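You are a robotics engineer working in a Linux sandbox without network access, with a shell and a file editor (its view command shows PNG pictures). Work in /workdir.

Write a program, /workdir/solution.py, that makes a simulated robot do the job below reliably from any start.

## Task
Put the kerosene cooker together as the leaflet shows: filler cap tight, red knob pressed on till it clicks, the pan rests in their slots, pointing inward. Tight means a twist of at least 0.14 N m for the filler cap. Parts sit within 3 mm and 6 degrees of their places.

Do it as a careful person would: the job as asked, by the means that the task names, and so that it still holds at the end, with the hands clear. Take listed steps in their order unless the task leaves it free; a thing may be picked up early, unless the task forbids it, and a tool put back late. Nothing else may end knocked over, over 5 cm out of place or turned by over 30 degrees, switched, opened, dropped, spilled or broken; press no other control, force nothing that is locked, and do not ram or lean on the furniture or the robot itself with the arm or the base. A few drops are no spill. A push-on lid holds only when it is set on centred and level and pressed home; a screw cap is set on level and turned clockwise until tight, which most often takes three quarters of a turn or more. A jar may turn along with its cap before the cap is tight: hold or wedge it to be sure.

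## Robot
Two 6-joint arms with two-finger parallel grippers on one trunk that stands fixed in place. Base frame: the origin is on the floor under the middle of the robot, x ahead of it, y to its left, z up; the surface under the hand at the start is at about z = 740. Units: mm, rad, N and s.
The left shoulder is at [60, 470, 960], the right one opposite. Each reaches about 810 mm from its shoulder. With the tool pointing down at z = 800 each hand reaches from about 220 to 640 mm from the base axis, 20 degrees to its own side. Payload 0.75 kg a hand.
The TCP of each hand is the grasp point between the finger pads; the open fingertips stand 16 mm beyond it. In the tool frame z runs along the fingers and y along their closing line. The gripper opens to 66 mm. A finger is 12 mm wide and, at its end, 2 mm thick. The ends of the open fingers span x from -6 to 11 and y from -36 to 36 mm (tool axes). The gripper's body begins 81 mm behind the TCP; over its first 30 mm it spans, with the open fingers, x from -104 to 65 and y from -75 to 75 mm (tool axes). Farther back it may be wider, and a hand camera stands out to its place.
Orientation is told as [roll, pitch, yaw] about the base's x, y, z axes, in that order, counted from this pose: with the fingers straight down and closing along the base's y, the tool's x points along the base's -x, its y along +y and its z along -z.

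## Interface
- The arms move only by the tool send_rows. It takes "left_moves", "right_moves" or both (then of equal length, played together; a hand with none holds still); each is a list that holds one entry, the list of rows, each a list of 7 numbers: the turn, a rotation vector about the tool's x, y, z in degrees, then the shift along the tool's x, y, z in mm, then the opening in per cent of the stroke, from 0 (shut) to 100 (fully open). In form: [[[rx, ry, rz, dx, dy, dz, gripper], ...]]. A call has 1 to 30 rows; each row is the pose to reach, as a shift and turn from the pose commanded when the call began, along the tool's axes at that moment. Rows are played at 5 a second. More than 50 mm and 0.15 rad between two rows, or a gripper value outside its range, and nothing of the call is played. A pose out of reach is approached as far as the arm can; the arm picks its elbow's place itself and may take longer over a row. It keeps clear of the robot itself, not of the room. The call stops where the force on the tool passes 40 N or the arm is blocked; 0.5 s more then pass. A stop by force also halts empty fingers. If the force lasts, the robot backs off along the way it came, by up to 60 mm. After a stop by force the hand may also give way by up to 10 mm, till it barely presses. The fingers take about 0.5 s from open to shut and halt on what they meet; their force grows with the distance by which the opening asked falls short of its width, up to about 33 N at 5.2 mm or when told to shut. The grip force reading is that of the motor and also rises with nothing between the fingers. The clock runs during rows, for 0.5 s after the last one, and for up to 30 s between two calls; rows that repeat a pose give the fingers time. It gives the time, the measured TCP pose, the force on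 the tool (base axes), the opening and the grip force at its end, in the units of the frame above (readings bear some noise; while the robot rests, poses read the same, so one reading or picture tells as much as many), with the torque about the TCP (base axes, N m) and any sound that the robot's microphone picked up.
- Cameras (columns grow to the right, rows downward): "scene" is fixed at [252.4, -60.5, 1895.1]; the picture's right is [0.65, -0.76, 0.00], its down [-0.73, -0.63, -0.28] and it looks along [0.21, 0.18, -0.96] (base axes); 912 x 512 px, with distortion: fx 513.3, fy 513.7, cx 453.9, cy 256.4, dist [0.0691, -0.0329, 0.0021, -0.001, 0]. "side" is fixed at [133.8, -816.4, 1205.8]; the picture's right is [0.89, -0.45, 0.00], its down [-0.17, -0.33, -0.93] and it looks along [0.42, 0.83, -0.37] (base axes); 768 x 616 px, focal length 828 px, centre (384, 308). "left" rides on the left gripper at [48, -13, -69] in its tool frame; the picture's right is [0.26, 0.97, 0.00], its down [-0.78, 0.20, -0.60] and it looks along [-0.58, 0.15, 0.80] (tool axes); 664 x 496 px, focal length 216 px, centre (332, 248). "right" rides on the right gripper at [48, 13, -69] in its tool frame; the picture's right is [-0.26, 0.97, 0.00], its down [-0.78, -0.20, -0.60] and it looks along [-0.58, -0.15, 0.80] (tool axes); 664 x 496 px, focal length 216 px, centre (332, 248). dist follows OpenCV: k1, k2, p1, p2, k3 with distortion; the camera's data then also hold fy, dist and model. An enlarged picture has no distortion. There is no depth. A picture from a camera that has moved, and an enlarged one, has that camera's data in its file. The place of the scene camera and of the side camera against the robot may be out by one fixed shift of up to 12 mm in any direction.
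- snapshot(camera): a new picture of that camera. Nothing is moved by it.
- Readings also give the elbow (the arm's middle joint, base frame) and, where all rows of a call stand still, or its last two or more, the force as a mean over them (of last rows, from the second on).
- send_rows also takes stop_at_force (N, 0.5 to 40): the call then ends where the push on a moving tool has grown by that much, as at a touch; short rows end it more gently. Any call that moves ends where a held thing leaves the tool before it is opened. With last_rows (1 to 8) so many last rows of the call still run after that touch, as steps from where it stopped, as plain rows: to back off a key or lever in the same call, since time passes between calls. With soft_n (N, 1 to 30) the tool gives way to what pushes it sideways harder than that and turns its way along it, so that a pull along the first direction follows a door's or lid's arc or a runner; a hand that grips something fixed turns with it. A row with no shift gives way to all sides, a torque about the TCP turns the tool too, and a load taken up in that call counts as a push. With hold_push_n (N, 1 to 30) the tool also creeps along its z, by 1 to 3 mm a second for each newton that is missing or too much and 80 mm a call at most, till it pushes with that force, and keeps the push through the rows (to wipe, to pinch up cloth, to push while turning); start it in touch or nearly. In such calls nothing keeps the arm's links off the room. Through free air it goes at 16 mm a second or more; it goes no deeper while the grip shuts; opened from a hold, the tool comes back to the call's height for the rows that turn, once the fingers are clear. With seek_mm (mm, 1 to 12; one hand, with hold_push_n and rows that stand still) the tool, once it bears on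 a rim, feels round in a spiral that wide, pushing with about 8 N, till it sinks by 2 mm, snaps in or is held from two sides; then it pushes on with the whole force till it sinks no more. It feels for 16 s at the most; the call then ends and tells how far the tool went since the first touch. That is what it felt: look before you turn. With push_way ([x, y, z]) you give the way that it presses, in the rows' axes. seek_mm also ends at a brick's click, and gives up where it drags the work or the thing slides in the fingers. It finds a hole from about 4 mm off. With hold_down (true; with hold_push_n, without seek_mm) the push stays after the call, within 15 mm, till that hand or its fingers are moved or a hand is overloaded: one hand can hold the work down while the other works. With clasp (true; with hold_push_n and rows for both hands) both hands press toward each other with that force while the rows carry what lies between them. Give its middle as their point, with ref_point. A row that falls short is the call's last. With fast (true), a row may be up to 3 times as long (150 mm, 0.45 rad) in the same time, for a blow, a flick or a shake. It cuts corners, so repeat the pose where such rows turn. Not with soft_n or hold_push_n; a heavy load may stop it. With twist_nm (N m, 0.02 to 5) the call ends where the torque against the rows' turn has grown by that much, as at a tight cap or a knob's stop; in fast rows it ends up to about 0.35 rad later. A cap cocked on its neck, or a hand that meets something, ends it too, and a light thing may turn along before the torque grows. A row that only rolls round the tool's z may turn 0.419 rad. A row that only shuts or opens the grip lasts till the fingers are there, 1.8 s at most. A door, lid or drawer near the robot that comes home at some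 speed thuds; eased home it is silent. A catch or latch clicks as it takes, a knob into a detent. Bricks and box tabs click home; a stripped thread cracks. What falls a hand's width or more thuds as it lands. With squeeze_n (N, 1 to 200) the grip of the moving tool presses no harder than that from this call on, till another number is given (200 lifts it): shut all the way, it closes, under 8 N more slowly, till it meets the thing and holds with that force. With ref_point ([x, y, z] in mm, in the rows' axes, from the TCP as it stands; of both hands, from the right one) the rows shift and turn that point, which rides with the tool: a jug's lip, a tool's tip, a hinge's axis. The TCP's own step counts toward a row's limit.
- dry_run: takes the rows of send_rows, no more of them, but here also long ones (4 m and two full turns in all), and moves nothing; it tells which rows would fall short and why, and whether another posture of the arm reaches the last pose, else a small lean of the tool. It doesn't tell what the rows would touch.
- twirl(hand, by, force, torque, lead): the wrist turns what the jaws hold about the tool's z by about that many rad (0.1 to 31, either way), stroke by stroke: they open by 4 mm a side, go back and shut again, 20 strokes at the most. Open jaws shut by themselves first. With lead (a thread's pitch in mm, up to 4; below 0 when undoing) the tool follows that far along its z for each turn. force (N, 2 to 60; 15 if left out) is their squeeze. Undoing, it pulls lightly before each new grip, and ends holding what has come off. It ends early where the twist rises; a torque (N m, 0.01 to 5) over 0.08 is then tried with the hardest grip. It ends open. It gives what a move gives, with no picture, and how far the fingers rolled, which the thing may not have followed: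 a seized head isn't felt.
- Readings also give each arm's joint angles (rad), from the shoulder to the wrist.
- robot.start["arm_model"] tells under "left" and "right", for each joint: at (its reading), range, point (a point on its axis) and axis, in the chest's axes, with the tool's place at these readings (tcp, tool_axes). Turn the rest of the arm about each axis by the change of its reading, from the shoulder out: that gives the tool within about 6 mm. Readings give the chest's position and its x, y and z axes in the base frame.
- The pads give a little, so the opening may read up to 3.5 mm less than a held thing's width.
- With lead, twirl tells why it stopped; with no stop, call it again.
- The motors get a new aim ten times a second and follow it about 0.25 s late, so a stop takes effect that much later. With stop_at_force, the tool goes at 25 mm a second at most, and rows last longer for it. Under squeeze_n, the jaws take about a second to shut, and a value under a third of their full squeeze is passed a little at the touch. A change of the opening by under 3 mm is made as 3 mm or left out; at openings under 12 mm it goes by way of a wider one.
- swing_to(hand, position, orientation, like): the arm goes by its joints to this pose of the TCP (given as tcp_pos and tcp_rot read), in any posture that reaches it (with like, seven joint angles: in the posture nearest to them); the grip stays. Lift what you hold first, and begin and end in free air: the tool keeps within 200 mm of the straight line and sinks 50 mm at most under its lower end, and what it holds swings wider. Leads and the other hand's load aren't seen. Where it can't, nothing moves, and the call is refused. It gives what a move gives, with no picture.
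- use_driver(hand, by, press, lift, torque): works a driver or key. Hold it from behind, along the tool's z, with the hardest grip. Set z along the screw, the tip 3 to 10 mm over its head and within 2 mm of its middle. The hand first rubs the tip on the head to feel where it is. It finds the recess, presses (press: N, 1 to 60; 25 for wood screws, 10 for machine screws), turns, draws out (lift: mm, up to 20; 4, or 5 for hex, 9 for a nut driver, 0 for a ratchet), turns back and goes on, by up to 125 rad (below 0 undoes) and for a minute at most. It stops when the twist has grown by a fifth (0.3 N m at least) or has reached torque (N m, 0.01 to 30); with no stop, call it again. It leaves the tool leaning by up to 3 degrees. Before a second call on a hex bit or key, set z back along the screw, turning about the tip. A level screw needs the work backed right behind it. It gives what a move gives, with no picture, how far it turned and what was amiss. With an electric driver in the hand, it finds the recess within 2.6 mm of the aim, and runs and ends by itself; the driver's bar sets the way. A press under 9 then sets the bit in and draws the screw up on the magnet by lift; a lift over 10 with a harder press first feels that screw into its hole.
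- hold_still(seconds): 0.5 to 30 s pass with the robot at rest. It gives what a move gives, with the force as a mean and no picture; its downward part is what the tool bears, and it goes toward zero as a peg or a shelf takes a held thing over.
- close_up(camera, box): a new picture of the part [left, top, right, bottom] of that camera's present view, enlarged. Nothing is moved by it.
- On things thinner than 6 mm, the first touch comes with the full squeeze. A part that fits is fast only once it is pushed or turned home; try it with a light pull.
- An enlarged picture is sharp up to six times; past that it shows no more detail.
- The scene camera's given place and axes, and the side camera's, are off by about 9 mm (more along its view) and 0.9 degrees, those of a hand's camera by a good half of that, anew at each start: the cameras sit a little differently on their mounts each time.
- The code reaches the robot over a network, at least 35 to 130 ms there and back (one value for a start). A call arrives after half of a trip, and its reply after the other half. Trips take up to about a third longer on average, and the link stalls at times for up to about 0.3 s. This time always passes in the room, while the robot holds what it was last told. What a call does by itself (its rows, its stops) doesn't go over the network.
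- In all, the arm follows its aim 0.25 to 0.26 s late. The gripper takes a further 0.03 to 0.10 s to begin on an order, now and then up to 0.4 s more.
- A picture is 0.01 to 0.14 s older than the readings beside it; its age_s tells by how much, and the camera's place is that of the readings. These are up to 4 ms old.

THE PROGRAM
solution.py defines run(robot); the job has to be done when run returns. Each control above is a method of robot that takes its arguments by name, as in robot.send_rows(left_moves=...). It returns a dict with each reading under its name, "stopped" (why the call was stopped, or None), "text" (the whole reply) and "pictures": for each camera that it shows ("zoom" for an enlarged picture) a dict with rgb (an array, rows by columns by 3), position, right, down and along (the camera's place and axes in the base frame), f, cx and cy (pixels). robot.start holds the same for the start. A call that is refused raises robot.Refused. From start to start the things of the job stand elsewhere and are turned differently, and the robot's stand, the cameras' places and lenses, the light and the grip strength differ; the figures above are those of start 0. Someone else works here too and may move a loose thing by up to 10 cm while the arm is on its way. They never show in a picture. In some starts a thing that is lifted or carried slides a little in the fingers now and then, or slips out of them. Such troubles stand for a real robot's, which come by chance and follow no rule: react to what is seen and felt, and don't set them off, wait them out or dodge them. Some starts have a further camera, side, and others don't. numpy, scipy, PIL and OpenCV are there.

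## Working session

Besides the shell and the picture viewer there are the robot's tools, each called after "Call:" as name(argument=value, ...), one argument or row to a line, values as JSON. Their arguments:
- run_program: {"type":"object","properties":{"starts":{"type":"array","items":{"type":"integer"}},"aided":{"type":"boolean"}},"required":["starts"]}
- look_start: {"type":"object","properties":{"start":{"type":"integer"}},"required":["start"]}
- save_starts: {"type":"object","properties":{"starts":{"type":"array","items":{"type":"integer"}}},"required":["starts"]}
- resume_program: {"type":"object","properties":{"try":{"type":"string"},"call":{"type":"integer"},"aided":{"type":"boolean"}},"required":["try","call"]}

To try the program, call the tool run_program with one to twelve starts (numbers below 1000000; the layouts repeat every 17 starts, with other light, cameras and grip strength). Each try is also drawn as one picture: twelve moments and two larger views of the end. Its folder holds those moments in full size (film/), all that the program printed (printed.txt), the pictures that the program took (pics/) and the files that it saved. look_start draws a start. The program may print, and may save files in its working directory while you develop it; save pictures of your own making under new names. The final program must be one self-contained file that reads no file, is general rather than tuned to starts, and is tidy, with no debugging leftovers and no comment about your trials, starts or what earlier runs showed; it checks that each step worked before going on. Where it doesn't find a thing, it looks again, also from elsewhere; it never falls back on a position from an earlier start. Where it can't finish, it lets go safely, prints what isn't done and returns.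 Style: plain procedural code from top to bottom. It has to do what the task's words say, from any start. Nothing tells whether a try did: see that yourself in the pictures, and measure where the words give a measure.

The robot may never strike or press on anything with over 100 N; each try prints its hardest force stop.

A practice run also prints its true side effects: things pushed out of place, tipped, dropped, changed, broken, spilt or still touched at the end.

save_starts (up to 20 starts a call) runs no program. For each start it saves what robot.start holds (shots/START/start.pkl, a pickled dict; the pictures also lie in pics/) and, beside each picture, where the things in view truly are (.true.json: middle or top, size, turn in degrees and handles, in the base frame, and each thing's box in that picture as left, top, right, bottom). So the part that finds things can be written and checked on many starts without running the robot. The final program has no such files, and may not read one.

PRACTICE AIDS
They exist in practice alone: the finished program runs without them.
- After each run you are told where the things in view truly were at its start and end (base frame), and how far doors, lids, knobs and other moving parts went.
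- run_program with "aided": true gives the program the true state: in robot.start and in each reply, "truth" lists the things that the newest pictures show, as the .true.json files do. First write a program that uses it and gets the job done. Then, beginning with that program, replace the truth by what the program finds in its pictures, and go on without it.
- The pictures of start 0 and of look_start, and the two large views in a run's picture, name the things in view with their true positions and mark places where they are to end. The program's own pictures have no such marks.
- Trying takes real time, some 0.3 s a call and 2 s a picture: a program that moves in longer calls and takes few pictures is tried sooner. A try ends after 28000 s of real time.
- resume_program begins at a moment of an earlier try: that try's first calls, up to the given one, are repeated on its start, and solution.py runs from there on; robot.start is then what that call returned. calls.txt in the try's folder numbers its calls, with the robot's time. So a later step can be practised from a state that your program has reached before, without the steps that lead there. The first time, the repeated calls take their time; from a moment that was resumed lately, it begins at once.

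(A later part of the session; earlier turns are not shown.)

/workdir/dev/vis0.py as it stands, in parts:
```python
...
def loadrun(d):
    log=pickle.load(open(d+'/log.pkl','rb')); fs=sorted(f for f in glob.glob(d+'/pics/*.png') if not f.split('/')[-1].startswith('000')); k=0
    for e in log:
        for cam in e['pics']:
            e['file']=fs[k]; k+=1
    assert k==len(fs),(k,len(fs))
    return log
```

View /workdir/tmp/m.png

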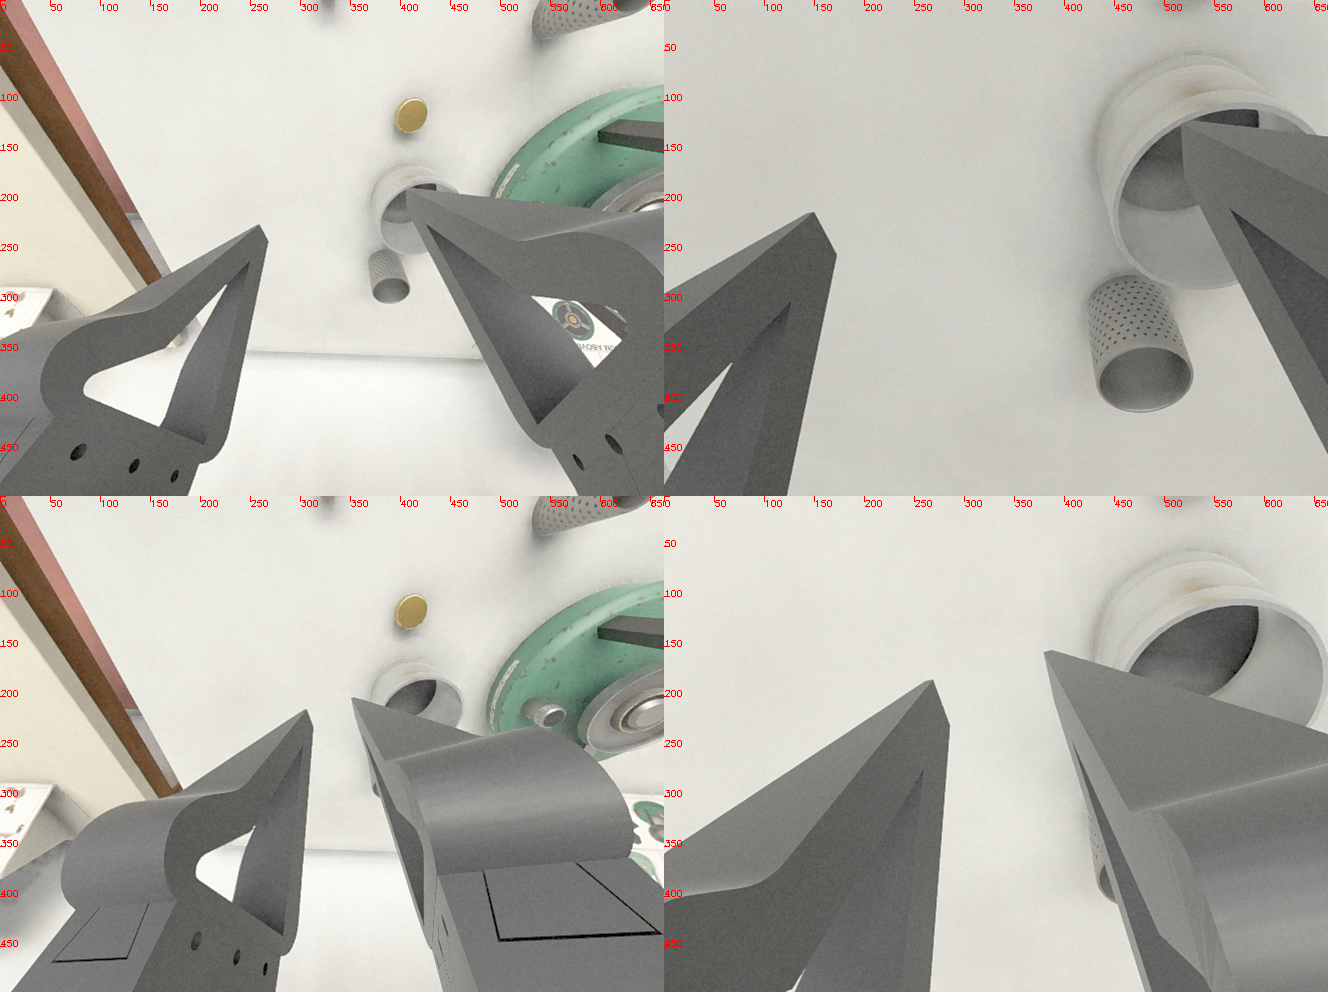

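```bash
cd /workdir; ls; ls dev tmp runs
```

```text
dev
pics
runs
shots
solution.py
start0
tmp
dev:
base0.py
bundle.py
kin0.py
shapes0.py
vis0.py

runs:
002_start0
003_start0
004_start0
005_start0
005_start11
005_start2
005_start6
005_start9
006_start2
007_start2
008_start10
009_start10
010_start10

tmp:
m.png
mont.py
ov.py
ov0.png
ov1.png
t1.py
t2.py
t3.py
t4.py
t5.py
tank.pkl
tank2.pkl
```

```bash
cd /workdir; cat dev/base0.py; cat dev/kin0.py
```

```text
import numpy as np, time, pickle, cv2
from scipy.spatial.transform import Rotation as Rot
np.set_printoptions(suppress=True,precision=2,linewidth=200)
R0=np.diag([-1.,1,-1])
def rv(w): return Rot.from_rotvec(w).as_matrix()
def lg(R): return Rot.from_matrix(R).as_rotvec()
def Rz(d): return rv([0,0,np.radians(d)])
def Ry(d): return rv([0,np.radians(d),0])
def Rx(d): return rv([np.radians(d),0,0])
def pose(r,h):
    return np.array(r[h+'_tcp_pos']), Rot.from_euler('xyz',r[h+'_tcp_rot']).as_matrix()@R0
class X:
    def __init__(s,robot):
        s.robot=robot; s.r=robot.start; s.n=0; s.log=[]; s.g={'left':100,'right':100}
        s.cmd={h:pose(s.r,h) for h in s.g}; s.truth=robot.start.get('truth')
    def call(s,name,tag=None,**k):
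        r=getattr(s.robot,name)(**k); s.n+=1
        if 't' in r: s.r=r
        if r.get('truth'): s.truth=r['truth']
        s.log.append(dict(n=s.n,name=name,tag=tag,args=k,reply={a:b for a,b in r.items() if a!='pictures'},state={a:b for a,b in s.r.items() if a not in('pictures','arm_model')},cmd=dict(s.cmd),pics={c:{a:b for a,b in p.items() if a!='rgb'} for c,p in r['pictures'].items()}))
        return r
    def save(s): pickle.dump(s.log,open('log.pkl','wb'))
    def go(s,h,p,R,g=None,hold=0,step=30,quiet=False,**k):
        if g is not None: s.g[h]=g
        p0,Rc=s.cmd[h]; p=np.array(p,float)
        d=Rc.T@(p-p0); w=lg(Rc.T@R)
        n=int(max(1,np.ceil(np.linalg.norm(d)/step),np.ceil(np.linalg.norm(w)/0.12)))
        rows=[list(np.degrees(w)*(i+1)/n)+list(d*(i+1)/n)+[s.g[h]] for i in range(n)]
        rows+=[rows[-1]]*hold
        s.cmd[h]=(p,R)
        r=s.call('send_rows',**{h+'_moves':[rows]},**k)
        p1,R1=pose(r,h)
        if r['stopped']: s.cmd[h]=(p1,R1)
        if not quiet: print(s.n,h,'t',r['t'],'at',p1,'err',p1-p,np.degrees(lg(R1@R.T)),'F',r[h+'_wrist_force'],r[h+'_wrist_torque'],'w',r[h+'_grip_width'],r[h+'_finger_force'],r['stopped'])
        return r
    def zoom(s,cam,P,rad,tag=None):
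        c=s.robot.start['pictures'][cam] if cam in('scene','side') else s.handcam(cam)
        d=np.array(P)-c['position']; z=d@c['along']; u=c['cx']+c['f']*(d@c['right'])/z; v=c['cy']+c['f']*(d@c['down'])/z
        H,W=s.robot.start['pictures'][cam]['rgb'].shape[:2]
        hh=max(c['f']*rad/z,H/12); hw=hh*W/H
        u=np.clip(u,hw,W-hw); v=np.clip(v,hh,H-hh)
        try: return s.call('close_up',tag=(cam,tag),camera=cam,box=[int(max(0,u-hw)),int(max(0,v-hh)),int(min(W,u+hw)),int(min(H,v+hh))])
        except s.robot.Refused as e: print('refused',e)
    def handcam(s,h):
        c=s.robot.start['pictures'][h]; p0,Ra=pose(s.robot.start,h); p1,Rb=pose(s.r,h); D=Rb@Ra.T
        return dict(c,position=p1+D@(c['position']-p0),right=D@c['right'],down=D@c['down'],along=D@c['along'])
    def thing(s,name): return [t for t in s.truth if name in t['name']]
def frame(R=np.eye(3),p=(0,0,0)):
    T=np.eye(4); T[:3,:3]=R; T[:3,3]=p; return T
inv=np.linalg.inv
JI=[0,1,3,4,5,6]
def mk_arm(start,h):
    m=start['arm_model'][h]; c=np.array([0,0,960.])
    ax=np.array(m['axis'])[JI]; ax/=np.linalg.norm(ax,axis=1)[:,None]
    U,_,V=np.linalg.svd(np.array(m['tool_axes']).T)
    return dict(at=np.array(m['at'])[JI],rng=np.array(m['range'])[JI],pt=np.array(m['point'])[JI]+c,ax=ax,T=frame(U@V,np.array(m['tcp'])+c))
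def fk(a,q,jac=False):
    T=np.eye(4); A=[];P=[]
    for i in range(6):
        A.append(T[:3,:3]@a['ax'][i]); P.append(T[:3,:3]@a['pt'][i]+T[:3,3])
        R=rv(a['ax'][i]*(q[i]-a['at'][i])); T=T@frame(R,a['pt'][i]-R@a['pt'][i])
    T=T@a['T']
    if not jac: return T
    A=np.array(A);P=np.array(P)
    return T,np.vstack([A.T,np.cross(A,T[:3,3]-P).T])
def ik(a,T,q):
    q=np.array(q,float)
    for i in range(60):
        F,J=fk(a,q,True); e=np.r_[lg(T[:3,:3]@F[:3,:3].T)*200,T[:3,3]-F[:3,3]]; J[:3]*=200
        if np.linalg.norm(e)<.01: return q
        d=np.linalg.solve(J.T@J+np.eye(6)*4,J.T@e); q+=d/max(1,np.abs(d).max()/.3)
    return None
def joints(r,h): return np.array(r[h+'_joint angles'])[JI]
def rows_for(Tc,Ts,g): 
    out=[]
    for T in Ts:
        D=inv(Tc)@T; out.append(list(np.degrees(lg(D[:3,:3])))+list(D[:3,3])+[g])
    return out
def play(x,h,Ts,g=None,**k):
    if g is not None: x.g[h]=g
    for i in range(0,len(Ts),30):
        part=Ts[i:i+30]; Tc=frame(x.cmd[h][1],x.cmd[h][0]); rows=rows_for(Tc,part,x.g[h])
        x.cmd[h]=(part[-1][:3,3].copy(),part[-1][:3,:3].copy())
        r=x.call('send_rows',**{h+'_moves':[rows]},**k)
        if r['stopped']: print('STOP',r['stopped']); x.cmd[h]=pose(r,h); break
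    return r
def cmdT(x,h): return frame(x.cmd[h][1],x.cmd[h][0])
def readT(r,h): p,R=pose(r,h); return frame(R,p)
def jmove(x,a,h,q1):
    q0=ik(a,cmdT(x,h),joints(x.r,h)); n=1
    while True:
        Ts=[fk(a,q0+(q1-q0)*i/n) for i in range(n+1)]
        if all(np.linalg.norm(A[:3,3]-B[:3,3])<35 and np.linalg.norm(lg(A[:3,:3].T@B[:3,:3]))<.13 for A,B in zip(Ts,Ts[1:])): break
        n+=1+n//8
    return Ts[1:]
```

```bash
cd /workdir; cat dev/vis0.py; cat dev/shapes0.py
```

```text
import numpy as np, cv2, json, pickle, glob
from scipy.spatial.transform import Rotation as Rot
np.set_printoptions(suppress=True,precision=2,linewidth=200)
def rv(w): return Rot.from_rotvec(w).as_matrix()
def lg(R): return Rot.from_matrix(R).as_rotvec()
def Rz(d): return rv([0,0,np.radians(d)])
def frame(R=np.eye(3),p=(0,0,0)):
    T=np.eye(4); T[:3,:3]=R; T[:3,3]=p; return T
inv=np.linalg.inv
def ap(T,P): return np.asarray(P)@T[:3,:3].T+T[:3,3]
def lathe(prof,at=(0,0),n=48,soft=()):
    return dict(kind='lathe',prof=np.array(prof,float),at=np.array([at[0],at[1],0.]),n=n,soft=soft)
def prism(poly,y0,y1,yaw=0,n=6):
    poly=np.array(poly,float); m=len(poly); R=Rz(yaw)
    V=np.array([[x,y,z] for y in (y0,y1) for x,z in poly])@R.T
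    E=[(i,(i+1)%m) for i in range(m)]+[(m+i,m+(i+1)%m) for i in range(m)]+[(i,m+i) for i in range(m)]
    N=[R@[0,-1,0],R@[0,1,0]]; D=[-y0,y1]; c=poly.mean(0)
    for i in range(m):
        e=poly[(i+1)%m]-poly[i]; nn=np.array([e[1],-e[0]])/np.linalg.norm(e)
        if nn@(poly[i]-c)<0: nn=-nn
        N.append(R@[nn[0],0,nn[1]]); D.append(nn@poly[i])
    return dict(kind='prism',V=V,E=np.array(E),N=np.array(N),D=np.array(D),n=n)
def box(x0,x1,y0,y1,z0,z1,yaw=0,n=6): return prism([(x0,z0),(x1,z0),(x1,z1),(x0,z1)],y0,y1,yaw,n)
def edges(shape,eye):
    P=[];T=[];I=[]
    for k,s in enumerate(shape):
        if s['kind']=='prism':
            for j,(a,b) in enumerate(s['E']):
                f=(np.arange(s['n'])+.7)/(s['n']+.4); d=s['V'][b]-s['V'][a]
                P.append(s['V'][a]+f[:,None]*d); T.append(np.tile(d/np.linalg.norm(d),(len(f),1))); I+= [k*100+j]*len(f)
        else:
            e=eye-s['at']; az=np.arctan2(e[1],e[0]); rho=np.hypot(e[0],e[1]); a=np.arange(s['n'])*2*np.pi/s['n']
            pr=s['prof']
            for j,(r,z) in enumerate(pr):
                if r>0 and j not in s['soft']:
                    P.append(s['at']+np.c_[r*np.cos(a),r*np.sin(a),z+0*a]); T.append(np.c_[-np.sin(a),np.cos(a),0*a]); I+=[k*100+j]*len(a)
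            for j in range(len(pr)-1):
                (r0,z0),(r1,z1)=pr[j],pr[j+1]
                if z1-z0<1e-6: continue
                b=(r1-r0)/(z1-z0); c=(r0+b*(e[2]-z0))/rho
                for sg in (-1,1):
                    th=az+sg*np.arccos(np.clip(c,-1,1)); f=(np.arange(4)+.5)/4; r=r0+f*(r1-r0)
                    P.append(s['at']+np.c_[r*np.cos(th),r*np.sin(th),z0+f*(z1-z0)])
                    t=np.array([b*np.cos(th),b*np.sin(th),1]); T.append(np.tile(t/np.linalg.norm(t),(4,1))); I+=[(k*100+50+j) if abs(c)<1 else -1]*4
    return np.vstack(P),np.vstack(T),np.array(I)
def first_hit(shape,eye,D):
    best=np.full(len(D),np.inf); who=np.full(len(D),-1)
    with np.errstate(all='ignore'):
        for k,s in enumerate(shape):
            if s['kind']=='prism':
                den=D@s['N'].T; t=(s['D']-s['N']@eye)/den
                tin=np.where(den<0,t,-np.inf).max(1); tout=np.where(den>0,t,np.inf).min(1)
                t=np.where((tin<tout)&(tin>0),tin,np.inf)
            else:
                e=eye-s['at']; t=np.full(len(D),np.inf); pr=s['prof']
                for (r0,z0),(r1,z1) in zip(pr[:-1],pr[1:]):
                    if abs(z1-z0)<1e-3:
                        u=(z0-e[2])/D[:,2]; r=np.hypot(e[0]+u*D[:,0],e[1]+u*D[:,1])
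                        t=np.where((u>0)&(r>=min(r0,r1))&(r<=max(r0,r1)),np.minimum(t,u),t)
                    else:
                        b=(r1-r0)/(z1-z0); re=r0+b*(e[2]-z0)
                        A=D[:,0]**2+D[:,1]**2-(b*D[:,2])**2; B=e[0]*D[:,0]+e[1]*D[:,1]-re*b*D[:,2]; C=e[0]**2+e[1]**2-re**2
                        q=np.sqrt(B*B-A*C)
                        for u in ((-B-q)/A,(-B+q)/A):
                            z=e[2]+u*D[:,2]
                            t=np.where((u>0)&(z>=min(z0,z1))&(z<=max(z0,z1)),np.minimum(t,u),t)
            who[t<best]=k; best=np.minimum(best,t)
    return best,who
def camT(c): 
    R=np.array([c['right'],c['down'],c['along']],float).T; U,_,Vt=np.linalg.svd(R); return frame(U@Vt,c['position'])
def proj(c,Pc): return np.c_[c['cx']+c['f']*Pc[:,0]/Pc[:,2],c['cy']+c.get('fy',c['f'])*Pc[:,1]/Pc[:,2]]
def visible(shape,Tco,c,tol=.8):
    eye=inv(Tco)[:3,3]; P,T,I=edges(shape,eye); D=P-eye; d=np.linalg.norm(D,axis=1); D/=d[:,None]
    S=np.cross(D,T); S/=np.linalg.norm(S,axis=1)[:,None]+1e-9
    t0,_=first_hit(shape,eye,D); 
    Pc=ap(Tco,P); uv=proj(c,Pc); H,W=c['rgb'].shape[:2]
    ta,_=first_hit(shape,eye,D+S*.08/d[:,None]); tb,_=first_hit(shape,eye,D-S*.08/d[:,None])
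    ok=(np.maximum(ta,tb)>d-tol)&(I>=0)&(Pc[:,2]>5)&(uv[:,0]>4)&(uv[:,0]<W-5)&(uv[:,1]>4)&(uv[:,1]<H-5)
    n=proj(c,ap(Tco,P+T*.1))-uv; n/=np.linalg.norm(n,axis=1)[:,None]+1e-12; n=np.c_[-n[:,1],n[:,0]]
    return ok,P,uv,n,I
def prep(c):
    if 'L' not in c: c['L']=np.log(c['rgb'].astype(np.float32)+25)
    return c['L']
def profiles(c,uv,n,W,step=.5,along=3,sig=1.):
    L=prep(c); t=np.arange(-W-3*sig,W+3*sig+1e-6,step); tg=np.c_[n[:,1],-n[:,0]]; acc=0
    for a in range(-along,along+1):
        X=(uv[:,None,:]+t[None,:,None]*n[:,None,:]+a*tg[:,None,:]-.5).astype(np.float32)
        acc=acc+cv2.remap(L,X[...,0],X[...,1],cv2.INTER_LINEAR,borderMode=cv2.BORDER_REPLICATE)
    from scipy.ndimage import gaussian_filter1d
    g=gaussian_filter1d(acc/(2*along+1),sig/step,axis=1,order=1)/step
    k=np.abs(t)<=W
    return t[k],np.linalg.norm(g,axis=2)[:,k]
def match(c,uv,n,W):
    t,g=profiles(c,uv,n,W,sig=max(1.,W/6))
    pk=np.zeros_like(g,bool); pk[:,1:-1]=(g[:,1:-1]>g[:,:-2])&(g[:,1:-1]>=g[:,2:])
    sc=np.where(pk,np.minimum(g,.06)*np.exp(-.5*(t/(W*.5))**2),0); j=np.clip(sc.argmax(1),1,len(t)-2); i=np.arange(len(j))
    a,b,d=g[i,j-1],g[i,j],g[i,j+1]; off=t[j]+np.clip(.5*(a-d)/(a-2*b+d-1e-9),-1,1)*(t[1]-t[0])
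    return off,np.where(sc.max(1)>0,np.clip((b-.008)/.04,0,1),0)
def fitpose(shape,Tco,c,Ws=(20,12,8,5,3,3),rot=1e2):
    for W in Ws:
        ok,P,uv,n,I=visible(shape,Tco,c); P,uv,n=P[ok],uv[ok],n[ok]
        off,w=match(c,uv,n,W); J=jac(c,Tco,P,n); x=np.zeros(6)
        for it in range(8):
            ww=w/(1+((off-J@x)/(W*.25))**2); x=np.linalg.solve(J.T@(J*ww[:,None])+np.diag([rot*W*W]*3+[1e-3]*3),J.T@(ww*off))
        Tco=Tco@frame(rv(x[:3]),x[3:])
    return Tco
def jac(c,Tco,P,n):
    Pc=ap(Tco,P); g=np.c_[n[:,0],n[:,1],-(n[:,0]*Pc[:,0]+n[:,1]*Pc[:,1])/Pc[:,2]]*c['f']/Pc[:,2:]
    go=g@Tco[:3,:3]; return np.c_[np.cross(P,go),go]
def shift_search(shape,Tco,c,R=90):
    ok,P,uv,n,I=visible(shape,Tco,c); uv,n=uv[ok],n[ok]
    t,g=profiles(c,uv,n,R*1.45,step=1,sig=2,along=2); g=np.minimum(g,.04)
    X=np.stack(np.meshgrid(np.arange(-R,R+1,2),np.arange(-R,R+1,2)),-1).reshape(-1,2)
    k=np.random.default_rng(0).permutation(len(n))[:400]
    j=np.round(X@n[k].T-t[0]).astype(int); sc=g[k[None,:],j].mean(1); s=X[sc.argmax()]
    T=Tco.copy(); T[:2,3]+=s*ap(Tco,P[ok]).mean(0)[2]/c['f']; return T
def draw(shape,Tco,c,im=None,k=1,col=(0,255,255)):
    if im is None: im=cv2.resize(np.clip((c['rgb'][:,:,::-1]/255.)**.65*255,0,255).astype(np.uint8),None,fx=k,fy=k,interpolation=cv2.INTER_CUBIC)
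    sh=[dict(s,n=s['n']*2) for s in shape]
    ok,P,uv,n,I=visible(sh,Tco,c)
    for u in uv[ok]: cv2.circle(im,(int((u[0]*k-.5)*16),int((u[1]*k-.5)*16)),12,col,-1,cv2.LINE_AA,4)
    return im
def loadpic(f):
    c=json.load(open(f[:-4]+'.json')); c['rgb']=cv2.imread(f)[:,:,::-1].copy(); c['file']=f; return c
def loadrun(d):
    log=pickle.load(open(d+'/log.pkl','rb')); fs=sorted(f for f in glob.glob(d+'/pics/*.png') if not f.split('/')[-1].startswith('000')); k=0
    for e in log:
        for cam in e['pics']:
            e['file']=fs[k]; k+=1
    assert k==len(fs),(k,len(fs))
    return log
from vis0 import *
def tank(p):
    S=[lathe([(0,0),(p['tr'],0),(p['tr'],p['tz0']),(117,p['tz1']),(p['tr2'],p['tz2']),(p['tr3'],p['tz3']),(0,p['tz3'])],n=72,soft=(2,4,5)),
       lathe([(0,p['pz0']),(p['pr'],p['pz0']),(p['pr'],p['pz1']),(p['pr1'],p['pz1']),(p['pr2'],p['pz2']),(p['pr2'],p['fz']),(0,p['fz'])],n=60,soft=(4,)),
       lathe([(p['wr0'],p['fz']),(p['wr0'],p['wz0']),(p['wr1'],p['wz']),(p['wr2'],p['wz']),(p['wr2'],p['fz'])],n=36,soft=(1,)),
       lathe([(p['br'],p['fz']),(p['br'],p['bz0']),(p['br1'],p['bz']),(0,p['bz'])],n=30),
       lathe([(p['nr'],p['tz3']),(p['nr'],p['nz0']),(p['nr1'],p['nz']),(p['nr2'],p['nz']),(0,p['nz'])],at=(0,-p['ny']),n=24),
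       box(20,146,-p['lw'],p['lw'],p['lz0'],p['lz'],n=10),
       lathe([(p['ir'],p['lz']),(p['ir'],p['iz0']),(p['ir1'],p['iz']),(0,p['iz'])],at=(p['ix'],0),n=10,soft=(1,))]
    for a in (90,210,330):
        S+=[box(p['sr0'],p['sr1'],-p['sw'],p['sw'],p['tz3'],p['sz'],a,n=6),
            prism([(p['ur0'],p['sz']),(p['ur1'],p['sz']),(p['ur1'],p['top']),(p['ur2'],p['top']),(p['ur0'],p['uz'])],-p['sw'],p['sw'],a,n=3)]
    return S
TANK=dict(tr=115,tz0=34,tz1=37,tr2=112,tz2=43,tr3=102,tz3=47,pz0=71,pr=52,pz1=83,pr1=51,pr2=49,pz2=79,fz=74,wr0=26,wz0=80,wr1=24,wz=83,wr2=21,br=17,bz0=81,br1=13,bz=86,nr=13,nz0=80,nr1=11,nz=83,nr2=9,ny=80,lw=9,lz0=58,lz=62,ir=3,iz0=72,ir1=1.5,iz=75,ix=136,sr0=86,sr1=101,sw=9,sz=165,ur0=95,ur1=101,ur2=99,uz=172,top=177)
def truthT(t):
    c=np.array(t['centre'],float); c[2]=740; R=Rz(t['yaw'])
    if 'tank' in t['name']: c-=R@[14.5,0,0]
    return frame(R,c)
def tube(p): return [lathe([(p['ri'],0),(p['ro'],0),(p['ro'],p['h']),(p['rc'],p['h']),(p['ri'],p['h']-2),(p['ri'],0)],n=48,soft=(4,))]
def cap(p): return [lathe([(0,0),(p['ro'],0),(p['ro'],p['z1']),(p['r1'],p['h']),(0,p['h'])],n=36,soft=(2,))]
def knob(p): return [lathe([(0,0),(p['r0'],0),(p['r1'],p['z1']),(11,p['z2']),(p['r3'],p['z3']),(p['r4'],22),(0,22)],n=36,soft=(2,3,4))]
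def spreader(p): return [lathe([(0,0),(p['r0'],0),(p['r1'],p['z1']),(p['r1'],p['z2']),(21,p['z2']),(21,p['z3']),(p['r4'],p['z4']),(p['r4'],p['z5']),(p['r5'],p['z5']),(p['r5'],23),(p['r6'],24),(0,24)],n=36,soft=(2,9))]
def ring(p):
    S=[lathe([(p['r0'],0),(94,0),(94,18),(p['r1'],18),(p['r1'],p['zf']),(p['r2'],p['zf']),(p['r2'],p['zi']),(p['r0'],p['zi']),(p['r0'],0)],n=90)]
    for a in (0,120,240):
        for s in (-1,1):
            S.append(box(p['x0'],p['r1'],min(s*p['y0'],s*p['y1']),max(s*p['y0'],s*p['y1']),p['zf'],p['zr'],a+p['a'],n=8))
    return S
def rest(p):
    x1=p['x1']
    return [prism([(-31,p['c0']),(-31+p['c0'],0),(x1-p['c0'],0),(x1,p['c0']),(x1,35),(-31+p['c1'],35),(-31,35-p['c2'])],-p['w'],p['w'],p['a'],n=8),
            prism([(x1,p['z0']),(31,p['z1']),(31,35),(x1,35)],-p['w'],p['w'],p['a'],n=8)]
PARTS={'narrow':(tube,dict(ro=20,ri=17.5,rc=18.5,h=75),['ri','rc']),'wide':(tube,dict(ro=29,ri=26.5,rc=27.5,h=70),['ri','rc']),'drum':(tube,dict(ro=48,ri=45,rc=45,h=80),['ri','rc']),
 'cap':(cap,dict(ro=17,z1=16.5,r1=15.5,h=18),['z1','r1']),
 'knob':(knob,dict(r0=9,r1=9.8,z1=3,z2=17,r3=10,z3=20,r4=7),['r0','r1','z2','r3','r4']),
 'spreader':(spreader,dict(r0=13,r1=16,z1=3,z2=7,z3=9,r4=6,z4=11,z5=20,r5=7,r6=6),['r0','r1','z2','z3','r4','z4','z5','r5','r6']),
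 'ring':(ring,dict(r0=45,r1=91,zf=4,r2=48,zi=10,x0=47,y0=6,y1=9,zr=13,a=0),['r0','r1','zf','r2','zi','x0','y0','y1','zr']),
 'rest':(rest,dict(x1=9,c0=1,c1=4,c2=4,w=5,z0=19,z1=29,a=0),['x1','c0','c1','c2','w','z0','z1'])}
```

View /workdir/start0/pics/000_scene.png

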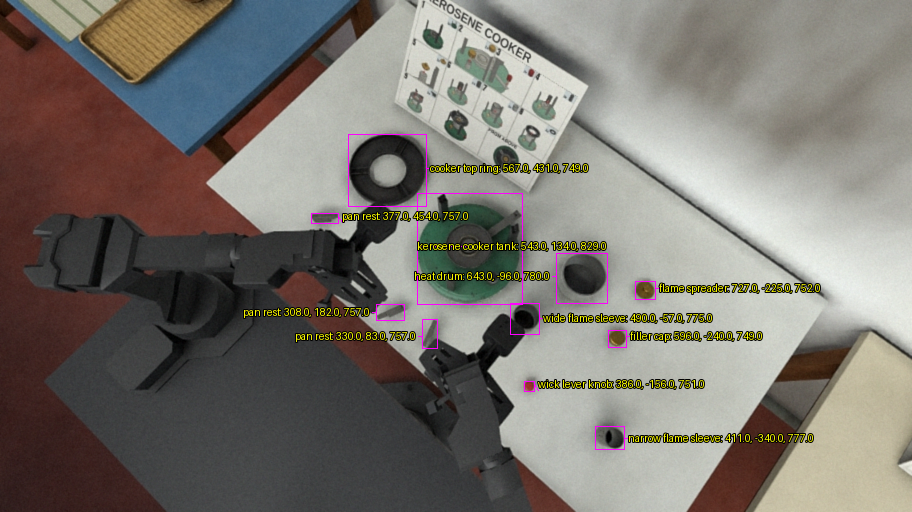

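View /workdir/start0/pics/000_right.png

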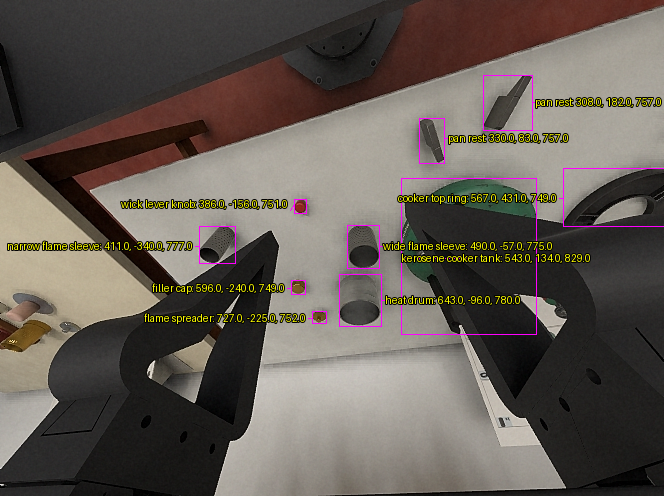

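View /workdir/start0/pics/000_side.png

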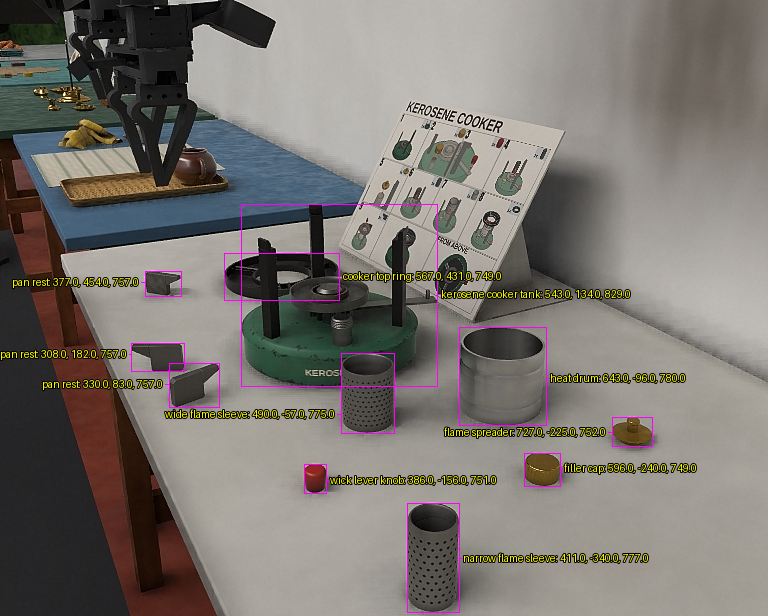

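```bash
cd /workdir/dev; cat > ../tmp/a1.py <<'E'
import sys; sys.path.insert(0,'/workdir/dev')
from vis0 import *
log=loadrun('/workdir/runs/008_start10')
for e in log:
    if e['tag'] and e['tag'][0]=='finger':
        c=list(e['pics'].values())[0]; h=e['tag'][1]
        print(e['n'],e['name'],e['tag'],e['args'],e['file'].split('/')[-1],c['f'],c['cx'],c['cy'],e['state'][h+'_grip_width'],c['along'])
E
python3 ../tmp/a1.py; cat ../tmp/mont.py
```

```text
114 snapshot ('finger', 'right') {'camera': 'right'} 129_right.png 216.5 332.0 248.0 65.9 [ 0.58 -0.02 -0.81]
115 close_up ('finger', 'right') {'camera': 'right', 'box': [200, 140, 464, 337]} 130_zoom.png 544.6 332.0 271.9 65.9 [ 0.58 -0.02 -0.81]
117 snapshot ('finger', 'right') {'camera': 'right'} 133_right.png 216.5 332.0 248.0 40.0 [ 0.58 -0.02 -0.81]
118 close_up ('finger', 'right') {'camera': 'right', 'box': [200, 140, 464, 337]} 134_zoom.png 544.6 332.0 271.9 40.0 [ 0.58 -0.02 -0.81]
120 snapshot ('finger', 'right') {'camera': 'right'} 136_right.png 216.5 332.0 248.0 20.0 [ 0.58 -0.02 -0.81]
121 close_up ('finger', 'right') {'camera': 'right', 'box': [200, 140, 464, 337]} 137_zoom.png 544.6 332.0 271.9 20.0 [ 0.58 -0.02 -0.81]
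123 snapshot ('finger', 'right') {'camera': 'right'} 139_right.png 216.5 332.0 248.0 0.0 [ 0.58 -0.02 -0.81]
124 close_up ('finger', 'right') {'camera': 'right', 'box': [200, 140, 464, 337]} 140_zoom.png 544.6 332.0 271.9 0.0 [ 0.58 -0.02 -0.81]
239 snapshot ('finger', 'left') {'camera': 'left'} 267_left.png 216.5 332.0 248.0 65.9 [ 0.58  0.02 -0.81]
240 close_up ('finger', 'left') {'camera': 'left', 'box': [200, 140, 464, 337]} 268_zoom.png 544.6 332.0 271.9 65.9 [ 0.58  0.02 -0.81]
242 snapshot ('finger', 'left') {'camera': 'left'} 270_left.png 216.5 332.0 248.0 40.0 [ 0.59  0.02 -0.81]
243 close_up ('finger', 'left') {'camera': 'left', 'box': [200, 140, 464, 337]} 271_zoom.png 544.6 332.0 271.9 40.0 [ 0.59  0.02 -0.81]
245 snapshot ('finger', 'left') {'camera': 'left'} 273_left.png 216.5 332.0 248.0 20.0 [ 0.58  0.02 -0.81]
246 close_up ('finger', 'left') {'camera': 'left', 'box': [200, 140, 464, 337]} 274_zoom.png 544.6 332.0 271.9 20.0 [ 0.58  0.02 -0.81]
248 snapshot ('finger', 'left') {'camera': 'left'} 276_left.png 216.5 332.0 248.0 0.0 [ 0.58  0.02 -0.81]
249 close_up ('finger', 'left') {'camera': 'left', 'box': [200, 140, 464, 337]} 277_zoom.png 544.6 332.0 271.9 0.0 [ 0.58  0.02 -0.81]
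import sys, cv2, numpy as np
# mont.py out cols width files...
out=sys.argv[1]; cols=int(sys.argv[2]); w=int(sys.argv[3]); fs=sys.argv[4:]
ims=[cv2.imread(f) for f in fs]
h=max(int(round(i.shape[0]*w/i.shape[1])) for i in ims)
res=[]
for f,i in zip(fs,ims):
    j=cv2.resize(i,(w,int(round(i.shape[0]*w/i.shape[1]))),interpolation=cv2.INTER_AREA)
    k=np.zeros((h,w,3),np.uint8); k[:j.shape[0]]=j
    cv2.putText(k,f.split('/')[-1][:-4],(3,14),0,0.45,(0,255,255),1)
    res.append(k)
while len(res)%cols: res.append(res[0]*0)
cv2.imwrite(out,np.vstack([np.hstack(res[i:i+cols]) for i in range(0,len(res),cols)]))
```

```bash
cd /workdir; python3 - <<'E'
import cv2,numpy as np
d='runs/008_start10/pics/'
fs=['129_right','133_right','139_right','267_left']
ims=[(255*(cv2.imread(d+f+'.png')/255.)**.55).astype(np.uint8) for f in fs]
im=np.vstack([np.hstack(ims[:2]),np.hstack(ims[2:])])
cv2.imwrite('tmp/m.png',im)
im=cv2.resize(ims[0],None,fx=2,fy=2,interpolation=cv2.INTER_CUBIC)
for x in range(0,664,50): cv2.putText(im,str(x),(2*x,990),0,.45,(0,255,255),1); cv2.line(im,(2*x,960),(2*x,975),(0,255,255))
for y in range(0,496,50): cv2.putText(im,str(y),(0,2*y),0,.45,(0,255,255),1); cv2.line(im,(30,2*y),(45,2*y),(0,255,255))
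cv2.imwrite('tmp/ov0.png',im)
E
```

```text
(no output)
```

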